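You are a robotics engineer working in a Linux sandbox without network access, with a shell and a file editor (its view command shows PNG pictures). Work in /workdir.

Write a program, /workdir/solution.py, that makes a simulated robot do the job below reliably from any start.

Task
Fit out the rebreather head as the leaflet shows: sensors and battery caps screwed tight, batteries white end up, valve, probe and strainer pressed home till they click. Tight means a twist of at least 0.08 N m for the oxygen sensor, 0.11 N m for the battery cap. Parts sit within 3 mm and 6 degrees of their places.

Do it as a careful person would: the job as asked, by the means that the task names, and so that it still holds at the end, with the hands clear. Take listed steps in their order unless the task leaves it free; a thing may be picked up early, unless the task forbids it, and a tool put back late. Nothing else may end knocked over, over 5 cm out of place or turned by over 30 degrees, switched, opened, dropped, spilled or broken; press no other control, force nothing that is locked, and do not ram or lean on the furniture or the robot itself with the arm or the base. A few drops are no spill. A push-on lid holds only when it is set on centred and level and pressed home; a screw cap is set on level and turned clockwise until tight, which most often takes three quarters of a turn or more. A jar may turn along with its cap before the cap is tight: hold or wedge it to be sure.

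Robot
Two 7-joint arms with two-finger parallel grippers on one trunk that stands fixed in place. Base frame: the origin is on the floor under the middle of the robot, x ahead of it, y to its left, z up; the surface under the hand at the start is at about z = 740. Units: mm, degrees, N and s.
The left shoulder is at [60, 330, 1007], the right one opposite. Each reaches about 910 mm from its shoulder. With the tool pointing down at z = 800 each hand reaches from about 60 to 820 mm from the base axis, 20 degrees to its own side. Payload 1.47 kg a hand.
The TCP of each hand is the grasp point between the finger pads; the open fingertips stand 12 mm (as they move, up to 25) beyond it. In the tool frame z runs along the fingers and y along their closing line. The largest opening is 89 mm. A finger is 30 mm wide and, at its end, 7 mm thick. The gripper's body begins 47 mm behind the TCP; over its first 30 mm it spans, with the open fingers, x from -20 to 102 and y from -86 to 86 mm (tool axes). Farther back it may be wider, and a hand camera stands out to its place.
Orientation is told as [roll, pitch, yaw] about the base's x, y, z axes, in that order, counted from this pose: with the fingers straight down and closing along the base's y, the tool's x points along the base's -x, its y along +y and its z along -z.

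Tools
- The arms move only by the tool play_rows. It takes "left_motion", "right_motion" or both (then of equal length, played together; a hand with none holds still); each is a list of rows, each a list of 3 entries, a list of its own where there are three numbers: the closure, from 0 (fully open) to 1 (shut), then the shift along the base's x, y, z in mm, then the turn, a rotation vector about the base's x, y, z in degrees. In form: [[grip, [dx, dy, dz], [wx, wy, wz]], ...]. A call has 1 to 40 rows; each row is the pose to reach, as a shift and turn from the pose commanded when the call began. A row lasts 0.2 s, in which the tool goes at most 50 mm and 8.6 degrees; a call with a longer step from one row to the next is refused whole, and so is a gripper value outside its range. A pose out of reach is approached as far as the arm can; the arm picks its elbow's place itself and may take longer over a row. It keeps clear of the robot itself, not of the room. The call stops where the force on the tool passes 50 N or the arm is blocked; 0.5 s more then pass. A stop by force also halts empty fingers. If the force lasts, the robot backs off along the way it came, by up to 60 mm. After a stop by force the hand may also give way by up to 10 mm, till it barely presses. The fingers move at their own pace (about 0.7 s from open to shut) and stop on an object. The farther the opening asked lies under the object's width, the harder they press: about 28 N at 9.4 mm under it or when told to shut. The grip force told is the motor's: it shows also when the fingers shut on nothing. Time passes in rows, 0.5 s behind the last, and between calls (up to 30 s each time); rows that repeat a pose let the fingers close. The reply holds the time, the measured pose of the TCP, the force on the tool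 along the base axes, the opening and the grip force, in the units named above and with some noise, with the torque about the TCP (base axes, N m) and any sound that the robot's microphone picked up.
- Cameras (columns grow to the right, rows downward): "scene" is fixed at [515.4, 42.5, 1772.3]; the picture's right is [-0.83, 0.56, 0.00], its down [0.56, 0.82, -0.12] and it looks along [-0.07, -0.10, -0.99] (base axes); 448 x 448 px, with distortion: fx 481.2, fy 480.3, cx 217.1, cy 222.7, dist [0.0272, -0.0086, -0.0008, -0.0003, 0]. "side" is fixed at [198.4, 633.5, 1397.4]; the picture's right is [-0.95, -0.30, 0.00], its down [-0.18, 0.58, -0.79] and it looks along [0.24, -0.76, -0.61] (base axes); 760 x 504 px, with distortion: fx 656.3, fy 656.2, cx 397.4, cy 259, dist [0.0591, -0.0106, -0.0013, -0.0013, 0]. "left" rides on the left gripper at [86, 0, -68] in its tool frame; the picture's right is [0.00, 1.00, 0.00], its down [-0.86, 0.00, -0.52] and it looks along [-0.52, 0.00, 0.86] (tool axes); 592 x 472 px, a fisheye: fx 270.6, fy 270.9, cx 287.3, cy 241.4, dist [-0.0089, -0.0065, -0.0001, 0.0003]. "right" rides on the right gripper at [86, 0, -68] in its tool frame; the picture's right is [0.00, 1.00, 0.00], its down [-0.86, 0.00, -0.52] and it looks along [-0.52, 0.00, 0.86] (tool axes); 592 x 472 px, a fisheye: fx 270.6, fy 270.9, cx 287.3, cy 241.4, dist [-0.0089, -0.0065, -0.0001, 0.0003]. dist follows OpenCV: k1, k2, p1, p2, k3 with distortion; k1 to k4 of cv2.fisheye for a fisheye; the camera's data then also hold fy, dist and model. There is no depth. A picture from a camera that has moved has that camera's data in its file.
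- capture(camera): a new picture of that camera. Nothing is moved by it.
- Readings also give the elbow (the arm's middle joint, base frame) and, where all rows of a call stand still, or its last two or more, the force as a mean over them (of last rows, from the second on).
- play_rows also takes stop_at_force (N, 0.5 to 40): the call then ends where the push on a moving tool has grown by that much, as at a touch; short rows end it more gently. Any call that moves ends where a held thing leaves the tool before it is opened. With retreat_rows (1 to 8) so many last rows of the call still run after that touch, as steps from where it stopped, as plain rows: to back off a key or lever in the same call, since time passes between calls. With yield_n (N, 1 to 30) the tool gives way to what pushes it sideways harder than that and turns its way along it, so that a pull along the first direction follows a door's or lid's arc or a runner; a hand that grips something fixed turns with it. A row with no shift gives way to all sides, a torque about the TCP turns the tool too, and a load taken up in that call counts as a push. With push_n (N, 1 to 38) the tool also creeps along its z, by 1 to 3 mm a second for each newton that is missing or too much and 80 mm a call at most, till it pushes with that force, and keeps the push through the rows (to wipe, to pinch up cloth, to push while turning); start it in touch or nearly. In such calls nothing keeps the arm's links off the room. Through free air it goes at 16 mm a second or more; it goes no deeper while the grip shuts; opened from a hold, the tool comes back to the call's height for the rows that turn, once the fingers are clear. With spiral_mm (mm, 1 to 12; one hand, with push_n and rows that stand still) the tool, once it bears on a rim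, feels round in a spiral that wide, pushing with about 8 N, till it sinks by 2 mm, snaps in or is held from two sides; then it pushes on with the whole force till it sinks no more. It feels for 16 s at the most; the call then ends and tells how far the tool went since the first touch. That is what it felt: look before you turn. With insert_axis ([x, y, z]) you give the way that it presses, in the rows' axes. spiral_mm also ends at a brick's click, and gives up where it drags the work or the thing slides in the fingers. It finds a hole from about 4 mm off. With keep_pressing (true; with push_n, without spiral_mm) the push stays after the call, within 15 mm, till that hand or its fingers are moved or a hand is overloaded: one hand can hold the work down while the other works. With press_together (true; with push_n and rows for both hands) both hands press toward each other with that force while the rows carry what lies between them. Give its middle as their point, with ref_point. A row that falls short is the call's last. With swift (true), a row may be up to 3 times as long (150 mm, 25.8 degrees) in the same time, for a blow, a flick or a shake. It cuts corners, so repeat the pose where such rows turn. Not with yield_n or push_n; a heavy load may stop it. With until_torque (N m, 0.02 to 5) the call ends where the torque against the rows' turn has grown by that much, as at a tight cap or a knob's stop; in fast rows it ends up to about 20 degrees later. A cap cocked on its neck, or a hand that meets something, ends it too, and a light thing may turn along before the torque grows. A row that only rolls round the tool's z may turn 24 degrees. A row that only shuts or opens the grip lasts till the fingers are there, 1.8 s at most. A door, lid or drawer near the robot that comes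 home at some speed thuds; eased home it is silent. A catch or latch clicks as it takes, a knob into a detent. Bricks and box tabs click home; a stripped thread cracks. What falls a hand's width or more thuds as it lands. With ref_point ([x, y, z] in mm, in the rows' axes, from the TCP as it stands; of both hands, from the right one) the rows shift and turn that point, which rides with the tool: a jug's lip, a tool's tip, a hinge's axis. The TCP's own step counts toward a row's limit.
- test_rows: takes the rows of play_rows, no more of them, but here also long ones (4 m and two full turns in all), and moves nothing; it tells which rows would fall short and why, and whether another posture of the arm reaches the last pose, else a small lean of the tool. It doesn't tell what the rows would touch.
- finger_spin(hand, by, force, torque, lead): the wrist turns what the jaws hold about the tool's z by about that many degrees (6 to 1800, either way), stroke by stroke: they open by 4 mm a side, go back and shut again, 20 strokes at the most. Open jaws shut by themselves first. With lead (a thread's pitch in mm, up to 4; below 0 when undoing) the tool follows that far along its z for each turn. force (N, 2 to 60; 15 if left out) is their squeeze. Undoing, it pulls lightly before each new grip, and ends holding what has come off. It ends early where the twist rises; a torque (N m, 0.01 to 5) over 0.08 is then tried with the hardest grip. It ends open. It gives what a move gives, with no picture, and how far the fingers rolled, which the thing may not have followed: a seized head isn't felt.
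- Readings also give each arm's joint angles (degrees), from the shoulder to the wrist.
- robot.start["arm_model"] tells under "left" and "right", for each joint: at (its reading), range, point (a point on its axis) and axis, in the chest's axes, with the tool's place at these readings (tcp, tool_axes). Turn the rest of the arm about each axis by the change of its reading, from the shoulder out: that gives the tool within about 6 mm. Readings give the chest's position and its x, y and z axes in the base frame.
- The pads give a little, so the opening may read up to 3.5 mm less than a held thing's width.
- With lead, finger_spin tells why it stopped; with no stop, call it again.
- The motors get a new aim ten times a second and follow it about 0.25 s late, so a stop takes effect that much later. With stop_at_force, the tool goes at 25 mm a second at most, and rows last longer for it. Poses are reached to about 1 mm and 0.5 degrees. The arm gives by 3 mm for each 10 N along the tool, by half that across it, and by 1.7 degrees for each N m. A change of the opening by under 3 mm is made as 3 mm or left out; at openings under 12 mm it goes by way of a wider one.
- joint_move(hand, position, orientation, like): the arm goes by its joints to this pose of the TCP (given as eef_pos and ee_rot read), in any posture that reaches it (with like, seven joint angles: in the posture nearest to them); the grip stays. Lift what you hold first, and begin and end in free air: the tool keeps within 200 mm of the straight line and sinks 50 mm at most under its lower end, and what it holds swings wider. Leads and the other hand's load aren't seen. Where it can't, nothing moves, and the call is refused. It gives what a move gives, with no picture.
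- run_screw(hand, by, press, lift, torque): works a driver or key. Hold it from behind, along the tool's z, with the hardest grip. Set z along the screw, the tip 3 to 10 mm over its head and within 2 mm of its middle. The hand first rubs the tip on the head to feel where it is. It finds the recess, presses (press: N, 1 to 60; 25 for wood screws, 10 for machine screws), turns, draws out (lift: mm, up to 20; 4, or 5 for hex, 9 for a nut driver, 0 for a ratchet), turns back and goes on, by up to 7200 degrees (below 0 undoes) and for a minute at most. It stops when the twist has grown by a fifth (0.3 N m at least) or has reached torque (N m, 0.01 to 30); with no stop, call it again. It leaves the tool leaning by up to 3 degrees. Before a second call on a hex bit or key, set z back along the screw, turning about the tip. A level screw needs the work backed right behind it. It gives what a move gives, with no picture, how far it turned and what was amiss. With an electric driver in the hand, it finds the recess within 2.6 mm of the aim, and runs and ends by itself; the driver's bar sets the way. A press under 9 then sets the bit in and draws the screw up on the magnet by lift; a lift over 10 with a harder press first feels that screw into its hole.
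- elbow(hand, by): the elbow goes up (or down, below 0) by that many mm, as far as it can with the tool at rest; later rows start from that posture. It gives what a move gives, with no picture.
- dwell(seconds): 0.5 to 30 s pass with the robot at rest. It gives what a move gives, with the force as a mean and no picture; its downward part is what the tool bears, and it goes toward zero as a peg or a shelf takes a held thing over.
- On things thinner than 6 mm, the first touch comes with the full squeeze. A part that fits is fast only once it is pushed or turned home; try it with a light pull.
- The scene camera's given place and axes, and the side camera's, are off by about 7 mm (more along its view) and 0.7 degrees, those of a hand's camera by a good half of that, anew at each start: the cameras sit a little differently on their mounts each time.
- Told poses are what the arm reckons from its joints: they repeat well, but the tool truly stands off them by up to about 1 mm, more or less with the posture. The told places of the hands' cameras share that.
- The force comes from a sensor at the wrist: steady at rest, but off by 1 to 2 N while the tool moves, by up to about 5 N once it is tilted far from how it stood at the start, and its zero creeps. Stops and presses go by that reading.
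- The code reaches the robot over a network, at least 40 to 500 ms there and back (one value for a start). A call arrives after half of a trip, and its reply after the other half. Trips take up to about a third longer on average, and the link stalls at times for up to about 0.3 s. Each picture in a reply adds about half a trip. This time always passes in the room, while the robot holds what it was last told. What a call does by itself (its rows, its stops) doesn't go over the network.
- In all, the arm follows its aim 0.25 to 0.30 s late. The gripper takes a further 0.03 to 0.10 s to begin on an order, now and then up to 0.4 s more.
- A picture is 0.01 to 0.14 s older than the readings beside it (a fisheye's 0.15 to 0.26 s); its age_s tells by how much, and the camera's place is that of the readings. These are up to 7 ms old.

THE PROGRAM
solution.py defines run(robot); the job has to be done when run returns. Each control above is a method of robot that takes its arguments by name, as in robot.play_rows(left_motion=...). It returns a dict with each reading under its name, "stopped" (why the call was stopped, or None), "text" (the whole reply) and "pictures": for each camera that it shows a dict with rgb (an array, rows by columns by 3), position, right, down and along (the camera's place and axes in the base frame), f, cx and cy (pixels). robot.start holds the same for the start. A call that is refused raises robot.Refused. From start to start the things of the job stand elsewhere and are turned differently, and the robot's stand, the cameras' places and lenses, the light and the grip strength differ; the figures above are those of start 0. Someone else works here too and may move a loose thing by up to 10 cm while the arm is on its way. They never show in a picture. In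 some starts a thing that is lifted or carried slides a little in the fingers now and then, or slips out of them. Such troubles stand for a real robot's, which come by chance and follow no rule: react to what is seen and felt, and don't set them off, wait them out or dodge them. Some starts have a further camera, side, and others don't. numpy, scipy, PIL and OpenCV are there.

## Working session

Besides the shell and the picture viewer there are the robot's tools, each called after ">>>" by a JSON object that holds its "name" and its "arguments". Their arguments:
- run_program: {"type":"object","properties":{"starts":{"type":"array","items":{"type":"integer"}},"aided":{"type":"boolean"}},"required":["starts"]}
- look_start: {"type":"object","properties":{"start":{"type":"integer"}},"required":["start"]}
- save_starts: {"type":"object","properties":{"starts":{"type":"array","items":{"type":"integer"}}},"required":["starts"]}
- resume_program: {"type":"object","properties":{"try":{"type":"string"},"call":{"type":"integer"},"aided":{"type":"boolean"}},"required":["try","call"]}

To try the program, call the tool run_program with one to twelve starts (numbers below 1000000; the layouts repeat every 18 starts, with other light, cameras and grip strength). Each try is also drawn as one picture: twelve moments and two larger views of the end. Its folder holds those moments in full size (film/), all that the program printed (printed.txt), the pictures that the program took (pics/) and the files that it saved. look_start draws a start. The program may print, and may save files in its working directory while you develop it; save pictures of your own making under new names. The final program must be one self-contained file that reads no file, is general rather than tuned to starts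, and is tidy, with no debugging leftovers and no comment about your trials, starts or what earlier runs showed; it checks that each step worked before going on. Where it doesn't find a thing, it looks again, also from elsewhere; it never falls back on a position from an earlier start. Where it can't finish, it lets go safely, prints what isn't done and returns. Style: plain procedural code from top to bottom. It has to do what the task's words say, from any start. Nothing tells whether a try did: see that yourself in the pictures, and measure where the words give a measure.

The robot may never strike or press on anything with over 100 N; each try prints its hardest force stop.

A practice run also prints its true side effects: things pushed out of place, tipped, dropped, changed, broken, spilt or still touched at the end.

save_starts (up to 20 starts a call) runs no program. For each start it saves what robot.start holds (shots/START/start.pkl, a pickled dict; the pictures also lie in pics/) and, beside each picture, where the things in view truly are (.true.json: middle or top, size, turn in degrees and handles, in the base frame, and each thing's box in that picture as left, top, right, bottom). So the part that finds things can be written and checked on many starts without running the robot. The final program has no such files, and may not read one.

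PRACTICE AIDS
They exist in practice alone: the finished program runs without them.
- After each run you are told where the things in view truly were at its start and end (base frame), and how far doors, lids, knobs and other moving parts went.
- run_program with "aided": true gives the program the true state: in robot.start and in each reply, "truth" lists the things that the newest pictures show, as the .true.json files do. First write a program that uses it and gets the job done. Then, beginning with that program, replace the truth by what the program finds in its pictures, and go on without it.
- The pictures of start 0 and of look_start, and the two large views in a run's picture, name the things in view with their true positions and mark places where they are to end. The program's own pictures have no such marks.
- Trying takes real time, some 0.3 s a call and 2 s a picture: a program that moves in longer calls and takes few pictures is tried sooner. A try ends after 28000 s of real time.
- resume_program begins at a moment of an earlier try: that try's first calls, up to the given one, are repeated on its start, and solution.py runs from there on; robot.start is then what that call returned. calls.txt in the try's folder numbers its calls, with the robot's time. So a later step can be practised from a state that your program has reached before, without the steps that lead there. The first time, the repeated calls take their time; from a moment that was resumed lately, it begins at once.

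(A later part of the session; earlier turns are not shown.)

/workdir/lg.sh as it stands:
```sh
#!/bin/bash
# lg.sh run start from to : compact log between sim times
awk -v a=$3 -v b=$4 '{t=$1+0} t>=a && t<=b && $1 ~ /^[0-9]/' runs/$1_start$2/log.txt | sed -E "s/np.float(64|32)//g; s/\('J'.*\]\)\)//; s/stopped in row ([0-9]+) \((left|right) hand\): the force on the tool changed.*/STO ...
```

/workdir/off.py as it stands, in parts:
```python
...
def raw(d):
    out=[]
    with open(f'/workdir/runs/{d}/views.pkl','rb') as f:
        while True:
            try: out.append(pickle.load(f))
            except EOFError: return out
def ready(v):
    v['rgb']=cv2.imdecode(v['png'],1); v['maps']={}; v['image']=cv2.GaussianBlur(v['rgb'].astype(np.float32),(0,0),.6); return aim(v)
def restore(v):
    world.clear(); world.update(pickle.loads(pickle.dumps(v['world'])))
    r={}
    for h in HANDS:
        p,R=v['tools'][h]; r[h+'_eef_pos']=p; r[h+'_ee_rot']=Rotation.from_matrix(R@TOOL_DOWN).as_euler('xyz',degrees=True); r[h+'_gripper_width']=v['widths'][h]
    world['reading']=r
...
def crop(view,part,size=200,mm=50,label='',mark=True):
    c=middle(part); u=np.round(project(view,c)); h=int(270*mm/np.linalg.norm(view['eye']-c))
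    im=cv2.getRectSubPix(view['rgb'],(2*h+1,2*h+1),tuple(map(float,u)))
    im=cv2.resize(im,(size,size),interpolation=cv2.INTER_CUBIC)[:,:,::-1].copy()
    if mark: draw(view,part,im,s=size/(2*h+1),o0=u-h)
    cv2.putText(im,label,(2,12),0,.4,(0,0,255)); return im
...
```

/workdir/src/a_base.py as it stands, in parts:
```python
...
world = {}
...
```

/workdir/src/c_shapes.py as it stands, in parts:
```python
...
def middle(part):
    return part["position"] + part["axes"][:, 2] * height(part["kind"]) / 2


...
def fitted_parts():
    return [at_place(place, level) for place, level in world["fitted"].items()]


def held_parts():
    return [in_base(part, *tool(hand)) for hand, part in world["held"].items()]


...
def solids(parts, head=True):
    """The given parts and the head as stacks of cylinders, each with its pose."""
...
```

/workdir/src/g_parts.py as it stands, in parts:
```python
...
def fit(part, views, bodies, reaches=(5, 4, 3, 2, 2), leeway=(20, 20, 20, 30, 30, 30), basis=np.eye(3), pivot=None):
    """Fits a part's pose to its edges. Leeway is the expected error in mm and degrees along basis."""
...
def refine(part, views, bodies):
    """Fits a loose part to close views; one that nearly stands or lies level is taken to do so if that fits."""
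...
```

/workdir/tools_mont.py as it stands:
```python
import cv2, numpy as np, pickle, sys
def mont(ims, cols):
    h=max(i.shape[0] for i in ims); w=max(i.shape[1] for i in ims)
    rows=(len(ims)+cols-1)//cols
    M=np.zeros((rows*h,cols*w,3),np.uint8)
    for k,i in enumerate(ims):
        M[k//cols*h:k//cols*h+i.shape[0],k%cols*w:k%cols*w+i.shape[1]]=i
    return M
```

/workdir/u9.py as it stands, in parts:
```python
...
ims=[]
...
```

```bash
cd /workdir && grep -n "fill\|!" runs/018_start57/log.txt | cut -c1-150; ./lg.sh 018 57 490 830 220 | grep -v "^[0-9.]* \. " | cut -c1-220
```

```text
59:  61.3  > fill ['left sensor']
114: 220.9  > fill ['middle sensor']
172: 372.7  > fill ['right sensor']
230: 525.4  > fill ['contact bar']
260: 552.7  > fill ['valve']
338: 652.2  > fill ['probe']
346: 659.9     ! inspect the probe is not where it was
347: 659.9    ! pick the probe is not where it was
348: 659.9   ! rearrange the probe is not where it was
349: 659.9  ! fill the probe is not where it was
376: 674.4  > fill ['probe']
379: 674.4   ! rearrange the probe is out of reach
380: 674.4  ! fill the probe is out of reach
407: 699.3  > fill ['probe']
410: 699.3   ! rearrange the probe is out of reach
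411: 699.3  ! fill the probe is out of reach
438: 723.8  > fill ['probe']
447: 743.9     ! inspect the probe is not where it was
448: 743.9    ! pick the probe is not where it was
449: 743.9   ! rearrange the probe is not where it was
450: 743.9  ! fill the probe is not where it was
477: 758.3  > fill ['probe']
480: 758.3   ! rearrange the probe is out of reach
481: 758.3  ! fill the probe is out of reach
508: 783.0  > fill ['probe']
517: 803.3     ! inspect the probe is not where it was
518: 803.3    ! pick the probe is not where it was
519: 803.3   ! rearrange the probe is not where it was
520: 803.3  ! fill the probe is not where it was
 503.4 . finger r 0 {by: 1800, torque: 0.17, lead: 1.0} [537.9, -136.1, 847.3] [-0.3, -0.1, 40.1] F [0.1, -0.3, 0.7] w 42.5 [fingers rolled: 1060.0, strokes: 7]
 523.6 . finger r 0 {by: 1800, torque: 0.17, lead: 1.0} [538.3, -135.9, 847.6] [0.1, 0.2, -160.8] F [0.0, -0.3, 0.3] w 42.5 the twist at the wrist rose to the torque asked for [fingers rolled: 11.0, strokes: 2]
 525.4 . r 6 [538.4, -136.0, 877.8] [0.1, 0.2, -160.8] F [-0.3, -0.4, 0.2] w 42.5 
 525.4 look r #40
 525.4 < fit_head ((0.83), head [580. -80.3 739.6 -0.1]
 525.4 < seen_in_place (right sensor, np.True_)
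 525.4 > fill [contact bar]
 525.4 < plan ((0.3), (right, array([539.6, 114.7, 768.4]), None))
 525.4 > pick [right]
 528.9 . r 12 {swift: True} [539.2, 115.1, 886.3] [0.0, 0.0, 179.8] F [-0.1, -0.2, 0.4] w 39.6 
 528.9 look r #41
 532.2 . r 13 {swift: True} [539.8, 114.6, 835.8] [0.2, -0.1, -90.0] F [-0.2, -0.1, 0.2] w 39.6 
 532.2 look r #42
 532.2 < inspect bar c[539.9 115. 767.9] a[-0.0, -0.0, 1.0] e0.92 c0.84 err [-0.1 -0. -1.1] tilt 0.0/0
 535.7 . r 10 {swift: True} [539.7, 115.2, 834.8] [-0.1, 0.1, -90.0] F [-0.1, -0.2, 0.3] w 39.6 
 535.7 grasp hold p[ 0. 0. 26.9] pitch 0.0 roll 0.0 e-1.00 lean 0
 535.7 > close_on [right]
 538.5 . r 11 {stop_at_force: 5} [539.8, 114.4, 789.1] [-0.2, 0.1, -90.0] F [-0.3, -0.1, 0.3] w 39.6 
 539.5 . r 1 [539.9, 114.3, 789.3] [-0.1, 0.1, -90.0] F [0.0, -0.3, 0.5] w 24.1 
 540.7 . r 3 [540.3, 115.0, 814.9] [-0.2, 0.1, -90.0] F [-0.3, -0.1, -0.1] w 24.1 foot 48.9 
 540.7 > set_in [right, contact bar]
 543.7 . r 12 {swift: True} [537.9, -81.0, 899.7] [-0.1, 0.1, -89.9] F [0.1, -0.3, 0.0] w 24.1 
 543.7 look r #43
 543.7 < fit_head ((0.92), head [579.9 -80.2 740.2 0.1]
 543.7 < follow_top_hold (hold p[ 0.6 -0. 26.5] pitch 0.2 roll -0.1 e0.74, err [-0.2 -0.3 -0.8] tilt 0.1/0)
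 545.6 . r 5 [537.9, -80.9, 885.3] [-0.2, 0.1, -89.9] F [0.2, -0.5, 0.1] w 24.1 foot 118.6 [ 0.1 -0.1] 
 545.6 look r #44
 545.6 < fit_head ((0.84), head [580. -80.1 740. 0.2]
 545.6 < follow_top_hold (hold p[ 0.6 -0. 26.5] pitch 0.2 roll -0.1 e0.75, err [-0.2 -0.2 -1.2] tilt 0.2/0)
 547.3 . r 4 [538.4, -80.8, 877.0] [-0.1, 0.1, -89.5] F [-0.1, -0.4, -0.1] w 24.1 foot 110.5 [0.1 0.3] 
 549.9 . r 11 {stop_at_force: 4} [538.0, -81.1, 859.5] [-0.1, 0.1, -89.5] F [-0.2, -0.3, 0.4] w 24.1 foot 93.0 [-0.2 -0.1] STOP10
 550.9 . r 1 [538.0, -81.1, 859.5] [-0.1, 0.1, -89.5] F [0.1, -0.1, 0.3] w 31.4 
 552.7 . r 6 [538.1, -80.7, 889.4] [-0.1, 0.1, -89.5] F [0.0, -0.2, 0.1] w 31.4 
 552.7 look r #45
 552.7 < fit_head ((0.83), head [580. -80.4 740.2 0.2]
 552.7 < seen_in_place (contact bar, np.True_)
 552.7 > fill [valve]
 552.7 < plan (inf, (left, array([ 442. , -247.8, 763.5]), None))
 552.7 > rearrange [valve]
 552.7 > pick [left]
 559.8 . r 14 {swift: True} [370.1, -500.1, 997.2] [0.0, 0.2, 151.2] F [-0.1, -0.1, 0.6] w 31.4 
 565.0 . l 19 {swift: True} [441.3, -248.0, 886.4] [-0.1, 0.2, 153.4] F [-0.4, 1.2, 0.5] w 22.6 
 565.0 look l #46
 568.5 . l 14 {swift: True} [416.7, -273.6, 827.4] [-9.8, -1.5, 63.5] F [-0.3, 1.2, 0.4] w 22.6 
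 568.5 look l #47
 568.5 < inspect valve c[ 441.4 -248.3 763.3] a[0.44, 0.9, 0.0] e0.74 c0.87 err [-0.6 -0.3 -0.7] tilt 90.0/90
 573.0 . l 12 {swift: True} [416.8, -271.7, 827.9] [-10.0, 0.0, 64.0] F [-0.5, 1.3, 0.6] w 22.6 
 573.0 grasp hold p[-5.5 0. 20.9] pitch -90.0 roll 0.0 e-1.00 lean 10
 573.0 > close_on [left]
 575.6 . l 10 {stop_at_force: 5} [424.2, -275.6, 784.1] [-10.0, 0.0, 64.0] F [-0.6, 1.3, 0.6] w 22.6 
 576.6 . l 1 [424.2, -275.6, 784.2] [-10.0, 0.0, 64.0] F [-0.8, 1.5, 0.6] w 10.0 
 577.7 . l 3 [420.5, -273.4, 808.2] [-10.0, 0.1, 64.0] F [-0.7, 1.3, -0.2] w 10.0 foot 47.1 
 577.7 > put_down [left]
 582.3 . l 15 {swift: True} [421.3, -72.2, 809.5] [0.1, -0.2, 45.2] F [-0.7, 1.2, -0.4] w 10.0 
 584.7 . l 9 {stop_at_force: 3} [421.0, -73.1, 783.8] [0.1, -0.2, 45.1] F [-0.9, 1.0, 0.3] w 10.0 foot 22.4 STOP9
 585.7 . l 1 [421.3, -72.1, 783.7] [0.1, -0.2, 45.1] F [-0.8, 1.1, 0.4] w 16.6 
 586.7 . l 2 [421.1, -71.9, 829.2] [0.1, -0.2, 45.1] F [-0.5, 1.4, 0.4] w 16.6 
 586.7 < plan ((4.8), (left, array([443.8, -50.3, 762.7]), hold p[ 0. 0. 62.9] pitch 0.0 roll 0.0 e-1.00))
 586.7 > pick [left]
 591.9 . l 13 {swift: True} [444.1, -50.2, 888.1] [0.1, 0.1, 135.0] F [-0.6, 1.2, 0.5] w 40.7 
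 591.9 look l #48
 595.4 . l 14 {swift: True} [438.9, -54.7, 822.9] [0.1, -0.1, 44.9] F [-0.5, 1.2, 0.4] w 40.7 
 595.4 look l #49
 595.4 < inspect valve c[444.6 -50.3 763.1] a[0.72, 0.7, 0.0] e0.83 c0.91 err [-0.4 -0.3 0.1] tilt 90.0/90
 599.3 . l 12 {swift: True} [440.8, -54.7, 822.7] [-0.1, 0.2, 44.1] F [-0.8, 1.1, 0.4] w 40.7 
 599.3 grasp hold p[20. 0. 14.9] pitch -90.0 roll 0.0 e-1.00 lean 0
 599.3 > close_on [left]
 601.9 . l 10 {stop_at_force: 5} [439.8, -54.3, 778.1] [-0.1, 0.2, 44.1] F [-0.5, 1.3, 0.4] w 40.7 
 603.1 . l 1 [439.9, -54.4, 778.2] [-0.1, 0.2, 44.1] F [-0.4, 1.1, 0.6] w 24.4 
 604.3 . l 3 [440.0, -54.7, 802.9] [-0.1, 0.3, 44.1] F [-0.7, 1.3, -0.3] w 24.4 foot 47.7 
 604.3 > hand_over [left]
 610.2 . l 24 {swift: True} [523.5, 88.9, 905.7] [0.2, -45.2, -90.2] F [0.1, 1.7, 0.7] w 24.4 
 613.8 . r 15 {swift: True} [524.1, 6.6, 967.6] [-45.0, 0.0, 179.9] F [0.0, -0.3, 0.1] w 41.4 
 613.8 look l #50
 613.8 look r #51
 613.8 < follow_side_hold (hold p[20.3 0. 15.1] pitch -89.8 roll 0.0 e-1.00, err [-0.4 -0.8 3. ] tilt 44.6/46)
 615.2 . r 2 [524.8, 27.3, 946.3] [-44.3, 0.3, 179.9] F [0.4, -0.2, -0.3] w 41.4 
 615.2 grasp hold p[ 0. 0. 62.9] pitch 0.0 roll 0.0 e-1.00 lean 45
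 615.2 > close_on [right]
 617.4 . r 8 {stop_at_force: 5} [524.2, 48.8, 924.6] [-44.3, 0.3, 179.9] F [0.3, 0.0, 0.2] w 41.4 
 618.6 . r 1 [524.2, 48.2, 923.8] [-44.3, -0.1, 179.8] F [0.7, -2.5, -0.1] w 24.8 
 619.6 . l 1 [524.1, 89.2, 905.3] [-0.3, -45.1, -89.8] F [0.1, 2.0, 1.2] w 41.1 
 620.8 . l 3 [524.1, 131.7, 947.6] [-0.3, -45.1, -89.8] F [0.2, 1.9, 1.2] w 41.1 
 620.8 > set_in [right, valve]
 624.0 . l 13 {swift: True} [370.0, 499.8, 997.7] [-0.1, -0.1, -151.0] F [-0.6, 1.2, 0.5] w 41.1 
 626.6 . r 10 {swift: True} [645.3, -57.8, 925.8] [0.1, 0.1, -150.4] F [0.0, -0.3, -0.5] w 24.8 
 626.6 look r #52
 626.6 < fit_head ((0.91), head [579.8 -80.1 740.1 0.1]
 626.6 < follow_top_hold (hold p[-0.3 -0.5 64.3] pitch 0.8 roll 0.5 e0.65, err [ 0.3 -0.5 0. ] tilt 0.9/2)
 628.9 . r 7 [644.8, -58.2, 883.7] [0.3, 0.8, -150.4] F [0.2, -0.2, -0.4] w 24.8 foot 79.3 [-0.4 -0.5] 
 628.9 look r #53
 628.9 < fit_head ((0.89), head [579.9 -80.1 740.3 0. ]
 628.9 < follow_top_hold (hold p[-0.4 -1. 64.4] pitch 1.0 roll 0.9 e0.65, err [-0.9 -0.6 -0.2] tilt 0.6/2)
 630.6 . r 4 [644.8, -58.2, 874.7] [0.7, 1.1, -150.4] F [0.2, 0.0, -0.5] w 24.8 foot 70.0 [-0.2 -0.6] 
 632.2 . r 11 {stop_at_force: 4} [645.4, -58.8, 867.8] [0.7, 1.1, -150.4] F [0.6, -0.5, -0.3] w 24.4 foot 63.1 [0.1 0.2] STOP5
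 633.4 . r 3 [645.3, -58.4, 867.3] [1.0, 1.1, -150.5] F [0.5, -2.2, 2.8] w 24.4 foot 62.6 [0.2 0.1] 
 634.5 . r 3 [645.2, -58.2, 866.0] [0.9, 1.3, -150.4] F [0.1, -2.3, 4.5] w 24.4 foot 61.3 [ 0.4 -0.2] 
 635.7 . r 3 [645.1, -58.7, 865.2] [0.9, 1.4, -150.4] F [0.3, -1.7, 5.5] w 24.4 foot 60.5 [0.2 0.2] 
 636.9 . r 3 [645.1, -58.4, 862.9] [0.9, 1.3, -150.4] F [-0.5, -2.8, 7.0] w 24.4 foot 58.2 [ 0.2 -0.1] 
 638.1 . r 3 [645.1, -58.2, 862.2] [1.1, 1.2, -150.4] F [-0.4, -1.8, 9.1] w 24.4 foot 57.5 [ 0.2 -0. ] 
 639.3 . r 3 [644.8, -58.2, 861.9] [1.1, 1.5, -150.4] F [0.5, -1.4, 10.7] w 24.4 foot 57.2 [ 0.3 -0.2] 
 640.7 . r 4 [645.1, -58.0, 861.9] [1.1, 1.1, -150.5] F [2.5, -1.2, 0.7] w 24.4 foot 57.2 [ 0.2 -0.2] 
 641.9 . r 3 [645.1, -57.9, 861.9] [1.2, 1.1, -150.5] F [1.5, -2.0, 3.6] w 24.4 foot 57.2 [ 0.2 -0.2] 
 643.1 . r 3 [645.0, -58.0, 861.9] [1.1, 1.2, -150.4] F [0.6, -1.7, 7.0] w 24.4 foot 57.2 [ 0.2 -0.3] 
 644.2 . r 3 [645.0, -58.0, 861.9] [1.1, 1.2, -150.4] F [-0.6, -2.2, 9.8] w 24.4 foot 57.2 [ 0.2 -0.3] 
 645.4 . r 3 [645.1, -57.8, 861.7] [1.0, 1.4, -150.4] F [-0.9, -1.5, 12.5] w 24.4 foot 57.0 [ 0.6 -0.5] 
 646.6 . r 3 [645.2, -57.7, 861.2] [0.9, 1.5, -150.3] F [-1.1, -0.8, 14.7] w 24.4 foot 56.5 [ 0.9 -0.7] 
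 647.8 . r 3 [644.9, -58.1, 856.6] [0.8, 1.8, -150.3] F [0.6, 0.2, 11.5] w 24.4 foot 52.0 [ 0.8 -0.6] [heard: snap]
 649.4 . r 5 [645.2, -57.8, 856.7] [0.9, 1.0, -150.4] F [1.1, -0.6, 1.0] w 24.4 foot 52.0 [ 0.3 -0.6] 
 650.4 . r 1 [645.1, -57.8, 856.6] [0.9, 1.0, -150.4] F [0.3, -0.2, 0.2] w 31.4 
 652.2 . r 6 [645.1, -57.6, 887.0] [0.9, 1.0, -150.4] F [0.2, 0.0, 0.0] w 31.4 
 652.2 look r #54
 652.2 < fit_head ((0.86), head [579.9 -80. 740.4 0.1]
 652.2 < seen_in_place (valve, np.True_)
 652.2 > fill [probe]
 652.2 < plan (inf, (left, array([ 583.5, -196.8, 759.4]), None))
 652.2 > rearrange [probe]
 652.2 > pick [right]
 656.3 . r 8 {swift: True} [583.2, -196.9, 889.0] [0.0, -0.1, 163.4] F [0.3, -0.1, 0.0] w 64.8 
 656.3 look r #55
 659.9 . r 14 {swift: True} [585.5, -196.7, 822.1] [2.0, 0.1, 73.2] F [0.0, -0.2, 0.1] w 64.8 
 659.9 look r #56
 659.9 ! inspect the probe is not where it was
 659.9 ! pick the probe is not where it was
 659.9 ! rearrange the probe is not where it was
 659.9 ! fill the probe is not where it was
 659.9 > survey [probe]
 662.2 . l 6 {swift: True} [370.0, 499.9, 997.7] [-0.1, -0.1, -151.0] F [-0.5, 1.3, 0.3] w 88.8 
 666.1 . r 16 {swift: True} [370.1, -500.0, 997.6] [0.0, 0.1, 151.4] F [0.0, -0.3, -0.1] w 88.8 
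 669.3 . l 13 {swift: True} [468.3, 85.2, 976.2] [0.0, 12.1, 149.4] F [-0.3, 1.4, 0.2] w 88.8 
 669.3 . r 13 {swift: True} [461.2, -227.4, 975.1] [-0.1, 11.9, -165.9] F [0.0, 0.1, 0.2] w 88.8 
 669.3 look l #57
 669.3 look r #58
 671.7 . l 8 {swift: True} [623.1, 114.7, 975.2] [0.0, 11.9, 159.0] F [-0.3, 1.6, 0.5] w 88.8 
 671.7 . r 8 {swift: True} [620.3, -259.2, 974.9] [0.1, 11.9, -172.5] F [-0.1, -0.3, 0.1] w 88.8 
 671.7 look l #59
 671.7 look r #60
 674.4 . l 9 {swift: True} [529.3, 268.2, 975.8] [-0.1, 12.1, 172.9] F [-0.7, 1.1, 0.4] w 88.8 
 674.4 . r 9 {swift: True} [530.6, -408.1, 975.0] [0.1, 12.1, 170.8] F [0.0, 0.0, 0.1] w 88.8 
 674.4 look l #61
 674.4 look r #62
 674.4 < fit_head ((0.89), head [578.9 -80.2 740.3 0.1] true )
 674.4 < seen_in_place (probe, np.False_)
 674.4 < find_loose_parts 
 674.4 > fill [probe]
 674.4 < plan (inf, (left, array([ 526.4, -179.6, 759.5]), None))
 674.4 > rearrange [probe]
 674.4 ! rearrange the probe is out of reach
 674.4 ! fill the probe is out of reach
 674.4 > survey [probe]
 688.6 . l 11 {swift: True} [370.1, 500.2, 997.1] [0.0, -0.1, -151.3] F [-0.7, 1.1, 0.2] w 88.8 
 691.0 . r 9 {swift: True} [369.9, -500.0, 996.9] [0.2, 0.0, 151.1] F [0.1, -0.2, 0.3] w 88.8 
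 694.2 . l 13 {swift: True} [466.9, 85.0, 975.9] [-0.1, 11.9, 149.1] F [-0.3, 1.4, 0.5] w 88.8 
 694.2 . r 13 {swift: True} [460.9, -227.6, 974.9] [-0.2, 12.0, -165.7] F [0.0, 0.0, 0.1] w 88.8 
 694.2 look l #63
 694.2 look r #64
 696.6 . l 8 {swift: True} [622.2, 113.9, 975.3] [0.0, 12.1, 159.1] F [-0.4, 1.3, 0.4] w 88.8 
 696.6 . r 8 {swift: True} [619.1, -259.0, 975.3] [0.0, 12.0, -172.7] F [0.0, -0.2, 0.1] w 88.8 
 696.6 look l #65
 696.6 look r #66
 699.3 . l 9 {swift: True} [528.6, 268.6, 975.8] [0.1, 12.0, 172.6] F [-0.2, 1.5, 0.6] w 88.8 
 699.3 . r 9 {swift: True} [529.4, -408.5, 974.9] [-0.1, 11.9, 170.7] F [-0.2, -0.1, 0.0] w 88.8 
 699.3 look l #67
 699.3 look r #68
 699.3 < fit_head ((0.9), head [579.4 -79.9 740.2 0.2] true )
 699.3 < seen_in_place (probe, np.False_)
 699.3 < find_loose_parts 
 699.3 > fill [probe]
 699.3 < plan (inf, (left, array([ 526.1, -179.2, 759.3]), None))
 699.3 > rearrange [probe]
 699.3 ! rearrange the probe is out of reach
 699.3 ! fill the probe is out of reach
 699.3 > survey [probe]
 713.1 . l 11 {swift: True} [370.0, 499.8, 996.6] [0.2, 0.1, -151.1] F [-0.4, 1.3, 0.2] w 88.8 
 715.5 . r 9 {swift: True} [370.2, -500.0, 997.4] [0.1, 0.1, 151.2] F [0.1, -0.2, 0.2] w 88.8 
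 718.8 . l 13 {swift: True} [467.7, 84.8, 975.6] [-0.1, 12.0, 149.4] F [-0.2, 1.4, 0.3] w 88.8 
 718.8 . r 13 {swift: True} [461.0, -227.7, 975.2] [-0.2, 11.9, -165.9] F [0.1, -0.3, -0.1] w 88.8 
 718.8 look l #69
 718.8 look r #70
 721.2 . l 8 {swift: True} [623.3, 114.7, 975.7] [-0.1, 11.8, 158.8] F [-0.4, 1.8, 0.6] w 88.8 
 721.2 . r 8 {swift: True} [619.8, -259.2, 974.8] [0.1, 12.0, -172.7] F [-0.1, -0.3, 0.3] w 88.8 
 721.2 look l #71
 721.2 look r #72
 723.8 . l 9 {swift: True} [528.8, 267.9, 976.0] [0.0, 12.1, 172.7] F [-0.5, 1.4, 0.7] w 88.8 
 723.8 . r 9 {swift: True} [530.2, -408.5, 974.9] [0.1, 12.1, 170.5] F [0.0, -0.5, 0.0] w 88.8 
 723.8 look l #73
 723.8 look r #74
 723.8 < fit_head ((0.9), head [579.3 -80.3 740.1 0.2] true )
 723.8 < seen_in_place (probe, np.False_)
 723.8 < find_loose_parts 
 723.8 > fill [probe]
 723.8 < plan (inf, (left, array([ 525.9, -179.2, 758.4]), None))
 723.8 > rearrange [probe]
 723.8 > pick [right]
 737.2 . l 11 {swift: True} [370.1, 500.1, 997.1] [-0.2, -0.1, -151.3] F [-0.6, 1.2, 0.4] w 88.8 
 740.0 . r 10 {swift: True} [525.5, -179.3, 875.6] [-0.2, 0.1, 164.4] F [0.1, -0.1, 0.1] w 64.8 
 740.0 look r #75
 743.9 . r 16 {swift: True} [522.9, -189.9, 822.4] [0.2, 9.9, -105.7] F [0.1, -0.6, 0.1] w 64.8 
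 743.9 look r #76
 743.9 ! inspect the probe is not where it was
 743.9 ! pick the probe is not where it was
 743.9 ! rearrange the probe is not where it was
 743.9 ! fill the probe is not where it was
 743.9 > survey [probe]
 746.4 . l 6 {swift: True} [369.9, 499.8, 997.1] [-0.1, -0.1, -151.3] F [-0.5, 1.6, 0.3] w 88.8 
 750.0 . r 15 {swift: True} [369.9, -499.5, 997.0] [0.0, 0.0, 151.2] F [0.1, -0.3, 0.0] w 88.8 
 753.2 . l 13 {swift: True} [467.6, 84.8, 975.3] [0.1, 12.1, 149.0] F [-0.1, 1.7, 0.7] w 88.8 
 753.2 . r 13 {swift: True} [461.2, -227.8, 974.2] [0.0, 11.8, -165.8] F [0.0, -0.3, 0.0] w 88.8 
 753.2 look l #77
 753.2 look r #78
 755.7 . l 8 {swift: True} [622.7, 114.0, 975.0] [0.1, 12.0, 159.0] F [-0.5, 1.7, 0.6] w 88.8 
 755.7 . r 8 {swift: True} [619.7, -259.3, 974.7] [0.1, 12.1, -172.4] F [0.2, -0.3, 0.1] w 88.8 
 755.7 look l #79
 755.7 look r #80
 758.3 . l 9 {swift: True} [528.8, 268.0, 975.6] [-0.1, 11.9, 172.7] F [-0.2, 1.5, 0.6] w 88.8 
 758.3 . r 9 {swift: True} [529.8, -409.2, 975.1] [0.0, 11.8, 170.3] F [-0.1, -0.6, -0.2] w 88.8 
 758.3 look l #81
 758.3 look r #82
 758.3 < fit_head ((0.88), head [578. -81.1 740.2 -0.3] true )
 758.3 < seen_in_place (probe, np.False_)
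 758.3 < find_loose_parts 
 758.3 > fill [probe]
 758.3 < plan (inf, (left, array([ 526.2, -179.4, 758.9]), None))
 758.3 > rearrange [probe]
 758.3 ! rearrange the probe is out of reach
 758.3 ! fill the probe is out of reach
 758.3 > survey [probe]
 772.3 . l 11 {swift: True} [370.2, 500.6, 997.6] [0.2, 0.1, -151.3] F [-0.3, 1.4, 0.4] w 88.8 
 774.7 . r 9 {swift: True} [370.1, -500.2, 997.3] [-0.2, -0.1, 151.2] F [0.1, -0.4, 0.2] w 88.8 
 777.9 . l 13 {swift: True} [467.0, 84.4, 975.8] [0.1, 12.2, 149.1] F [-0.1, 1.6, 0.5] w 88.8 
 777.9 . r 13 {swift: True} [459.6, -228.7, 974.7] [0.0, 12.2, -165.8] F [0.1, -0.5, 0.5] w 88.8 
 777.9 look l #83
 777.9 look r #84
 780.4 . l 8 {swift: True} [621.0, 113.4, 975.1] [0.2, 11.8, 159.0] F [-0.5, 1.5, 0.6] w 88.8 
 780.4 . r 8 {swift: True} [618.0, -260.3, 975.2] [-0.1, 12.0, -173.0] F [0.1, -0.5, 0.1] w 88.8 
 780.4 look l #85
 780.4 look r #86
 783.0 . l 9 {swift: True} [527.5, 267.4, 975.7] [0.1, 12.1, 172.5] F [-0.8, 1.4, 0.4] w 88.8 
 783.0 . r 9 {swift: True} [528.8, -409.3, 975.6] [0.1, 12.0, 170.7] F [0.1, -0.2, -0.1] w 88.8 
 783.0 look l #87
 783.0 look r #88
 783.0 < fit_head ((0.88), head [579.4 -80. 740.2 0.2] true )
 783.0 < seen_in_place (probe, np.False_)
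 783.0 < find_loose_parts 
 783.0 > fill [probe]
 783.0 < plan (inf, (left, array([ 526.1, -179.2, 758.8]), None))
 783.0 > rearrange [probe]
 783.0 > pick [right]
 796.6 . l 11 {swift: True} [370.2, 499.7, 997.2] [-0.1, 0.1, -151.2] F [-0.4, 1.6, 0.4] w 88.8 
 799.4 . r 10 {swift: True} [526.0, -179.4, 875.6] [0.1, -0.1, 163.7] F [0.0, -0.4, -0.2] w 64.8 
 799.4 look r #89
 803.3 . r 16 {swift: True} [521.1, -189.1, 822.6] [1.8, 10.0, -106.4] F [-0.2, -0.1, 0.0] w 64.8 
 803.3 look r #90
 803.3 ! inspect the probe is not where it was
 803.3 ! pick the probe is not where it was
 803.3 ! rearrange the probe is not where it was
 803.3 ! fill the probe is not where it was
 805.7 . l 6 {swift: True} [370.1, 499.9, 997.1] [-0.1, 0.1, -151.2] F [-0.5, 1.7, 0.3] w 88.8 
 809.3 . r 15 {swift: True} [369.7, -499.9, 997.0] [0.2, 0.3, 151.3] F [0.1, -0.3, 0.0] w 64.8 
 809.3 END {left sensor: 53, middle sensor: 53, right sensor: 53, contact bar: 93, valve: 53} rss 253
```

```bash
cd /workdir && cat > u37.py <<'P'
exec(open('/workdir/off.py').read())
V=raw('018_start57'); ims=[]
for i in (58,60,75,76):
    restore(V[76]); v=ready(V[i]); p=[p for p in world['loose'] if p['kind']=='probe'][0]
    ims.append(crop(v,p,330,75,str(i)))
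restore(V[76]); p=[p for p in world['loose'] if p['kind']=='probe'][0]
vs=[ready(V[i]) for i in (75,76)]
B=solids([q for q in world['loose'] if q is not p]+fitted_parts())
s=refine(p,vs,B); print(middle(p),p['axes'][:,2],p['edges'],p['colour'],middle(s),s['axes'][:,2],s['edges'],s['colour'])
for v in vs: 
    s=fit(p,[v],B,(2,),(.2,)*6); print(s['edges'],s['colour'])
cv2.imwrite('v/a.png',np.hstack(ims))
P
python3 u37.py
```

```text
[ 525.9 -179.2  758.4] [ 1.  -0.3  0. ] 0.78293216 0.8380333768785552 [ 525.3 -179.2  754.7] [ 1.  -0.3  0. ] 0.70772487 0.41022639616427137
0.54545456 0.8120373419619644
0.26397282 0.026233854380788527
```

View /workdir/v/a.png

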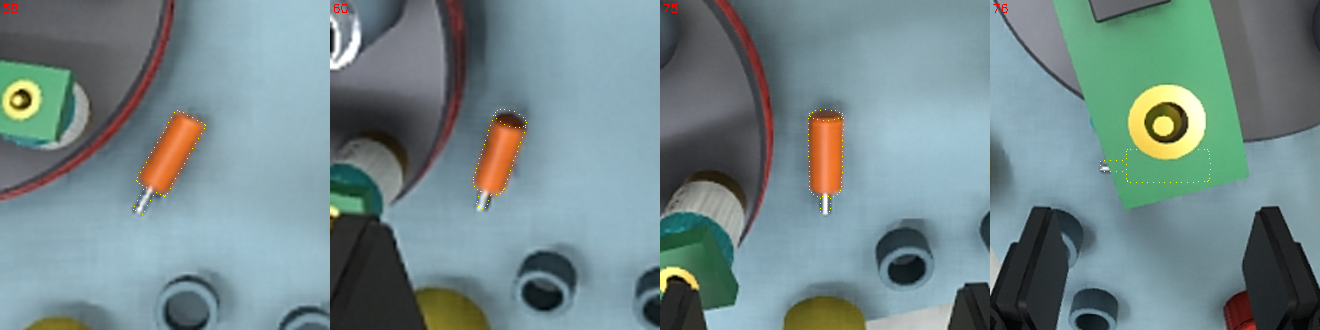

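```bash
cd /workdir && ./lg.sh 018 71 992 1092 230; ./lg.sh 018 71 1116 1160 230
```

```text
 992.6 . r 5 [706.6, -26.4, 905.9] [-1.4, -1.2, 69.4] F [-0.4, -0.8, 0.2] w 45.3 
 992.6 look r #81
 992.6 < fit_head ((0.84), head [680. -79.3 739.8 0.1]
 992.6 < seen_in_place (left cap, np.True_)
 992.6 > fill [right cap]
 992.6 < plan ((5.1), (left, array([ 485.9, -148.3, 756.9]), hold p[ 0. 0. 40.5] pitch 0.0 roll 0.0 e-1.00))
 992.6 > pick [left]
 999.0 . r 16 {swift: True} [370.3, -499.4, 997.0] [0.0, -0.1, 151.3] F [-0.3, -0.7, 0.2] w 45.3 
1003.4 . l 18 {swift: True} [485.1, -148.5, 903.2] [0.2, 0.0, 2.6] F [-0.8, 0.1, -0.1] w 49.7 
1003.4 look l #82
1006.7 . l 11 {swift: True} [486.1, -148.9, 901.2] [0.1, -0.1, 92.6] F [-0.9, 0.1, -0.4] w 49.7 
1006.7 look l #83
1010.6 . l 14 {swift: True} [465.6, -148.9, 816.2] [0.1, 7.3, -177.4] F [-0.5, 0.0, 0.1] w 49.7 
1010.6 look l #84
1010.6 < inspect cap c[ 485.1 -148.1 756.2] a[1.0, 0.06, -0.0] e0.83 c0.95 err [ 0.1 -0.1 -0.8] tilt 90.0/90
1015.1 . l 12 {swift: True} [468.3, -149.0, 818.1] [0.0, 0.1, -176.3] F [-0.5, 0.2, 0.0] w 49.7 
1015.1 grasp hold p[ 2. 0. 17.] pitch 90.0 roll 0.0 e-1.00 lean 0
1015.1 > close_on [left]
1017.9 . l 10 {stop_at_force: 5} [469.0, -149.3, 773.4] [0.0, 0.1, -176.3] F [-0.9, 0.3, 0.0] w 49.7 
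1019.2 . l 1 [469.2, -149.5, 773.5] [0.0, 0.2, -176.3] F [-1.4, 0.5, 1.5] w 32.0 
1020.5 . l 3 [468.3, -149.1, 798.1] [0.0, 0.1, -176.3] F [-0.6, -0.1, -0.6] w 32.0 foot 41.0 
1020.5 > hand_over [left]
1025.2 . l 17 {swift: True} [624.3, -180.9, 925.4] [-0.1, 45.0, 89.9] F [-0.1, 0.3, -0.2] w 32.0 
1028.4 . r 12 {swift: True} [624.0, -266.5, 984.9] [-45.0, 0.3, -180.0] F [-1.0, -0.5, 1.4] w 49.2 
1028.4 look l #85
1028.4 look r #86
1028.4 < follow_side_hold (hold p[ 1.9 0. 17.3] pitch 90.2 roll 0.1 e-1.00, err [-0.3 0.1 0.1] tilt 45.2/135)
1030.2 . r 2 [623.9, -245.0, 963.8] [-45.1, 0.2, -179.9] F [-0.4, -0.9, 1.8] w 49.2 
1030.2 grasp hold p[ 0. 0. 40.5] pitch 0.0 roll 0.0 e-1.00 lean 45
1030.2 > close_on [right]
1032.4 . r 7 {stop_at_force: 5} [624.8, -223.6, 942.6] [-45.1, 0.2, -179.9] F [-0.9, -0.7, 1.4] w 49.2 
1033.9 . r 1 [625.0, -223.6, 943.1] [-45.3, 0.2, -180.0] F [-0.6, -1.3, 1.6] w 32.0 
1035.0 . l 1 [624.8, -181.1, 925.3] [-0.1, 45.0, 89.9] F [-0.4, 0.6, 0.2] w 49.2 
1036.5 . l 3 [624.3, -139.3, 967.4] [-0.1, 45.0, 89.9] F [-0.2, 0.2, 0.3] w 49.2 
1036.5 > set_in [right, right cap]
1040.9 . l 18 {swift: True} [369.9, 500.0, 997.0] [0.0, 0.2, -151.6] F [-0.3, 0.3, -0.1] w 49.2 
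1043.5 . r 9 {swift: True} [708.6, -132.9, 919.3] [-0.3, 0.1, -159.8] F [-0.3, 0.1, 0.2] w 31.5 
1043.5 look r #87
1043.5 < fit_head ((0.81), head [679.4 -79.6 740.1 0.2]
1043.5 < follow_top_hold (hold p[-0.4 0. 40. ] pitch -0.1 roll -0.1 e0.73, err [-0.8 0.1 1.3] tilt 0.3/180)
1045.9 . r 5 [707.4, -133.3, 897.1] [-0.3, 0.1, -159.8] F [-0.2, -0.6, 0.3] w 31.5 foot 117.0 [-0.4 -0.4] 
1045.9 look r #88
1045.9 < fit_head ((0.82), head [679.3 -79.5 740. 0.1]
1045.9 < follow_top_hold (hold p[-0.4 0. 40. ] pitch -0.1 roll -0.2 e0.72, err [-1. -0.3 1.1] tilt 0.3/180)
1048.1 . r 4 [708.6, -133.4, 896.5] [-0.2, -0.1, -159.7] F [-3.8, -0.9, 10.5] w 32.0 foot 116.5 [0.7 0.3] 
1049.4 . r 12 {stop_at_force: 4} [708.9, -133.3, 896.5] [-0.2, 0.0, -159.7] F [-0.4, -0.5, 0.6] w 32.0 foot 116.5 [1.1 0.3] STOP3
1050.7 . r 3 [708.2, -133.8, 896.6] [-0.2, 0.2, -159.7] F [0.5, -0.4, 3.5] w 32.0 foot 116.6 [0.4 0.5] 
1052.1 . r 3 [707.3, -133.2, 896.6] [-0.1, 0.5, -159.7] F [1.1, -0.5, 5.6] w 32.0 foot 116.6 [-0. -0.3] 
1053.4 . r 3 [708.2, -133.4, 896.5] [0.0, 0.5, -159.7] F [0.4, -0.7, 9.2] w 32.0 foot 116.5 [0.8 0.3] 
1054.9 . r 4 [707.9, -133.5, 896.7] [-0.2, 0.0, -159.7] F [0.1, -0.5, 0.4] w 32.0 foot 116.7 [0.1 0.1] 
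1054.9 < feel_for_hole hold p[-0.4 0. 40. ] pitch -0.1 roll -0.2 e0.72
1056.5 . r 4 [707.7, -133.6, 902.4] [-0.2, -0.1, -159.7] F [-0.2, -0.4, 0.5] w 32.0 foot 122.4 [-0.2 0.1] 
1056.5 look r #89
1056.5 < fit_head ((0.81), head [679.1 -79.6 739.9 0.2]
1056.5 < follow_top_hold (hold p[-0.4 0. 40. ] pitch 0.0 roll -0.2 e0.76, err [-0.8 0.4 0.4] tilt 0.1/180)
1058.7 . r 4 [707.9, -133.6, 896.6] [-0.2, 0.0, -159.7] F [0.2, -0.2, 0.1] w 32.0 foot 116.7 [0.2 0.2] 
1058.7 look r #90
1058.7 < fit_head ((0.83), head [679.5 -79.5 740. 0.2]
1058.7 < follow_top_hold (hold p[-0.5 -0. 40. ] pitch 0.1 roll -0.2 e0.76, err [-0.6 0.4 0.6] tilt 0.1/180)
1060.9 . r 4 [708.3, -133.5, 896.6] [-0.2, 0.1, -159.7] F [-3.5, -1.0, 10.4] w 32.0 foot 116.6 [0.2 0.1] 
1062.2 . r 12 {stop_at_force: 4} [708.8, -133.4, 896.3] [-0.2, -0.1, -159.7] F [-0.1, 0.1, 0.1] w 31.5 foot 116.3 [0.6 0.2] STOP3
1063.6 . r 3 [708.3, -133.6, 896.3] [-0.2, 0.2, -159.7] F [0.2, 0.2, 4.3] w 31.5 foot 116.3 [0.2 0.2] 
1064.9 . r 3 [708.3, -133.6, 896.3] [-0.2, 0.4, -159.7] F [-0.2, 0.0, 6.6] w 32.0 foot 116.3 [0.4 0.2] 
1066.5 . r 4 [707.6, -133.7, 896.6] [-0.2, 0.0, -159.7] F [-0.1, -0.2, 0.8] w 31.5 foot 116.6 [-0.6 0. ] 
1066.5 < feel_for_hole hold p[-0.5 -0. 40. ] pitch 0.1 roll -0.2 e0.76
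1068.1 . r 4 [707.4, -133.6, 902.8] [-0.2, 0.0, -159.7] F [-0.3, -0.5, 0.4] w 31.5 foot 122.8 [-0.8 -0.1] 
1068.1 look r #91
1068.1 < fit_head ((0.82), head [679.3 -79.5 740. 0.2]
1068.1 < follow_top_hold (hold p[-0.5 -0. 39.9] pitch 0.3 roll -0.1 e0.70, err [-1.1 0.4 0.9] tilt 0.3/179)
1070.4 . r 4 [707.4, -133.5, 896.4] [-0.2, 0.5, -159.8] F [-0.4, -0.2, 0.3] w 31.5 foot 116.5 [-0.4 -0.1] 
1070.4 look r #92
1070.4 < fit_head ((0.81), head [679.3 -79.5 739.8 0.1]
1070.4 < follow_top_hold (hold p[-0.6 0. 40. ] pitch 0.4 roll -0.2 e0.74, err [-0.9 0.5 0.4] tilt 0.1/180)
1072.6 . r 4 [708.2, -133.4, 896.4] [-0.2, 0.7, -159.7] F [-4.4, -1.0, 11.7] w 32.0 foot 116.6 [0.7 0.2] 
1074.0 . r 12 {stop_at_force: 4} [708.5, -133.6, 896.4] [-0.1, 0.5, -159.7] F [-0.3, 0.0, 1.0] w 31.5 foot 116.6 [0.8 0.5] STOP3
1075.3 . r 3 [706.8, -133.2, 896.4] [0.0, 0.8, -159.7] F [1.1, -0.5, 3.9] w 31.5 foot 116.6 [-0.5 -0.3] 
1076.8 . r 3 [707.2, -132.8, 896.4] [0.0, 0.9, -159.7] F [1.2, -0.2, 6.1] w 31.5 foot 116.6 [ 0.1 -0.6] 
1078.3 . r 4 [705.9, -132.6, 896.6] [0.0, 0.6, -159.7] F [0.7, -1.0, 2.8] w 31.5 foot 116.8 [-1.2 -1.2] 
1078.3 < feel_for_hole hold p[-0.6 0. 40. ] pitch 0.4 roll -0.2 e0.74
1079.8 . r 4 [706.7, -132.6, 902.0] [-0.1, 0.5, -159.7] F [-0.2, -0.4, 0.0] w 31.5 foot 122.2 [-0.6 -1. ] 
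1079.8 look r #93
1079.8 < fit_head ((0.8), head [679.4 -79.5 739.8 0.2]
1079.8 < follow_top_hold (hold p[-0.7 0. 39.9] pitch 0.7 roll -0.1 e0.72, err [-0.6 0.3 0.1] tilt 0.2/179)
1082.1 . r 4 [708.2, -133.3, 896.5] [-0.1, 0.5, -159.7] F [-0.2, -0.4, 0.4] w 31.5 foot 116.8 [0.2 0.1] 
1082.1 look r #94
1082.1 < fit_head ((0.83), head [679.4 -79.5 740. 0.1]
1082.1 < follow_top_hold (hold p[-0.7 -0.1 39.9] pitch 0.8 roll -0.1 e0.69, err [-0.1 -0.3 0.6] tilt 0.3/179)
1084.4 . r 4 [708.4, -133.3, 896.4] [-0.1, 0.9, -159.6] F [-2.9, -1.2, 11.4] w 32.0 foot 116.5 [0.8 0. ] 
1085.7 . r 12 {stop_at_force: 4} [708.4, -133.3, 896.4] [-0.1, 0.9, -159.6] F [0.2, -0.3, 0.7] w 31.5 foot 116.5 [0.8 0. ] STOP3
1087.0 . r 3 [708.3, -133.3, 896.4] [0.0, 0.7, -159.6] F [0.4, -0.5, 4.0] w 31.5 foot 116.5 [0.6 0.1] 
1088.3 . r 3 [707.4, -133.1, 896.5] [0.0, 0.9, -159.6] F [0.6, -0.5, 6.2] w 31.5 foot 116.6 [-0.1 -0.4] 
1089.8 . r 4 [707.1, -132.9, 896.6] [0.0, 0.4, -159.6] F [0.1, -0.3, 0.9] w 31.5 foot 116.7 [-0.6 -0.7] 
1089.8 < feel_for_hole hold p[-0.7 -0.1 39.9] pitch 0.8 roll -0.1 e0.69
1091.4 . r 4 [706.7, -132.9, 901.8] [0.0, 0.4, -159.6] F [0.1, -0.1, 0.2] w 31.5 foot 121.9 [-1. -0.9] 
1091.4 ! set_in the cap did not go into its socket
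1091.4 ! fill the cap did not go into its socket
1091.4 > put_down [right]
1116.3 . l 9 {swift: True} [628.2, 266.8, 975.8] [0.1, 12.0, 173.7] F [-0.1, -0.4, 0.2] w 88.8 
1116.3 . r 9 {swift: True} [630.1, -409.8, 974.8] [-0.1, 11.9, 172.1] F [-0.5, -0.6, -0.1] w 88.8 
1116.3 look l #99
1116.3 look r #100
1116.3 < fit_head ((0.86), head [679.4 -79.9 739.5 0. ] true )
1116.3 < seen_in_place (right cap, np.False_)
1116.3 < find_loose_parts 
1116.3 > fill [right cap]
1116.3 < plan ((0.0), (right, array([543.2, -30.1, 765.2]), None))
1116.3 > pick [right]
1126.1 . l 12 {swift: True} [369.4, 500.4, 996.8] [0.0, -0.1, -151.3] F [-0.7, -0.1, 0.4] w 88.8 
1129.5 . r 13 {swift: True} [543.4, -30.0, 890.1] [0.1, -0.1, 125.5] F [-0.2, -0.2, 0.1] w 48.8 
1129.5 look r #101
1133.8 . r 16 {swift: True} [544.3, -30.3, 836.9] [-0.6, -0.6, -144.6] F [0.2, -0.6, 0.2] w 48.8 
1133.8 look r #102
1133.8 < inspect cap c[544.2 -29.8 765. ] a[0.0, 0.0, 1.0] e0.89 c0.85 err [0.2 0.2 0. ] tilt 0.0/180
1137.8 . r 12 {swift: True} [544.3, -30.3, 836.1] [0.0, -0.1, -151.6] F [-0.3, -0.5, 0.1] w 48.8 
1137.8 grasp hold p[ 0. 0. 40.5] pitch 0.0 roll 0.0 e-1.00 lean 0
1137.8 > close_on [right]
1140.5 . r 10 {stop_at_force: 5} [544.6, -29.9, 791.1] [0.0, -0.1, -151.6] F [0.4, -0.4, -0.2] w 48.8 
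1142.2 . r 1 [544.6, -29.9, 791.3] [0.0, -0.1, -151.2] F [0.0, -0.2, -0.1] w 32.0 
1143.5 . r 3 [544.4, -29.7, 816.7] [0.0, 0.0, -151.3] F [-0.2, -0.2, 0.2] w 32.0 foot 36.9 
1143.5 > set_in [right, right cap]
1146.7 . r 12 {swift: True} [707.5, -134.2, 918.8] [0.0, -0.2, -159.9] F [0.1, -0.1, -0.1] w 32.0 
1146.7 look r #103
1146.7 < fit_head ((0.82), head [679.5 -79.6 739.8 0.2]
1146.7 < follow_top_hold (hold p[-0.2 -0. 39. ] pitch -0.1 roll -0.0 e0.78, err [0.2 0.7 0.8] tilt 0.1/180)
1149.1 . r 5 [708.0, -133.4, 896.1] [0.0, -0.2, -159.9] F [-0.3, -0.3, 0.3] w 32.0 foot 117.3 [-0. -0.] 
1149.1 look r #104
1149.1 < fit_head ((0.84), head [679.3 -79.6 739.8 0.1]
1149.1 < follow_top_hold (hold p[-0.2 -0.1 38.9] pitch -0.1 roll -0.1 e0.79, err [-0.4 0.6 1.2] tilt 0.1/180)
1151.4 . r 4 [708.2, -133.4, 896.1] [0.0, 0.2, -159.8] F [-2.9, -0.5, 11.2] w 32.0 foot 117.4 [0.7 0. ] 
1152.6 . r 12 {stop_at_force: 4} [708.4, -133.2, 896.1] [0.0, 0.3, -159.7] F [-0.4, -0.1, 0.4] w 32.0 foot 117.4 [ 1. -0.1] STOP3
1153.9 . r 3 [707.5, -133.6, 896.2] [0.1, 0.0, -159.7] F [0.4, 0.3, 3.7] w 32.0 foot 117.5 [-0.1 0.1] 
1155.2 . r 3 [707.9, -133.5, 896.1] [0.1, 0.2, -159.7] F [0.4, 0.2, 5.9] w 32.0 foot 117.4 [0.4 0.1] 
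1156.8 . r 4 [707.6, -133.5, 896.4] [0.0, -0.3, -159.8] F [-0.1, 0.0, 0.5] w 32.0 foot 117.7 [-0.2 -0.1] 
1156.8 < feel_for_hole hold p[-0.2 -0.1 38.9] pitch -0.1 roll -0.1 e0.79
1158.3 . r 4 [707.3, -133.5, 901.3] [0.1, -0.3, -159.7] F [-0.3, -0.4, -0.5] w 32.0 foot 122.6 [-0.5 -0.1] 
1158.3 look r #105
1158.3 < fit_head ((0.82), head [679.5 -79.6 739.8 0.3]
1158.3 < follow_top_hold (hold p[-0.3 -0.1 38.9] pitch -0.0 roll -0.0 e0.80, err [-0.1 0.4 1.4] tilt 0.3/179)
```

```bash
cd /workdir && cat > u38.py <<'P'
exec(open('/workdir/off.py').read())
V=raw('018_start71'); ims=[]
restore(V[85]); 
restore(V[84]); p=[p for p in world['loose'] if p['kind']=='cap'][0]
for i in (82,83,84):
    v=ready(V[i]); ims.append(crop(v,p,260,36,str(i),False))
for i in (85,86,87,88):
    restore(V[i]); v=ready(V[i]); ims.append(crop(v,held_parts()[0],260,36,str(i),False))
for i in (101,102,100):
    restore(V[102]); p=[p for p in world['loose'] if p['kind']=='cap'][0]; v=ready(V[i]); ims.append(crop(v,p,260,36,str(i),False))
cv2.imwrite('v/a.png',np.vstack([np.hstack(ims[:5]),np.hstack(ims[5:])]))
P
python3 u38.py
```

```text
(no output)
```

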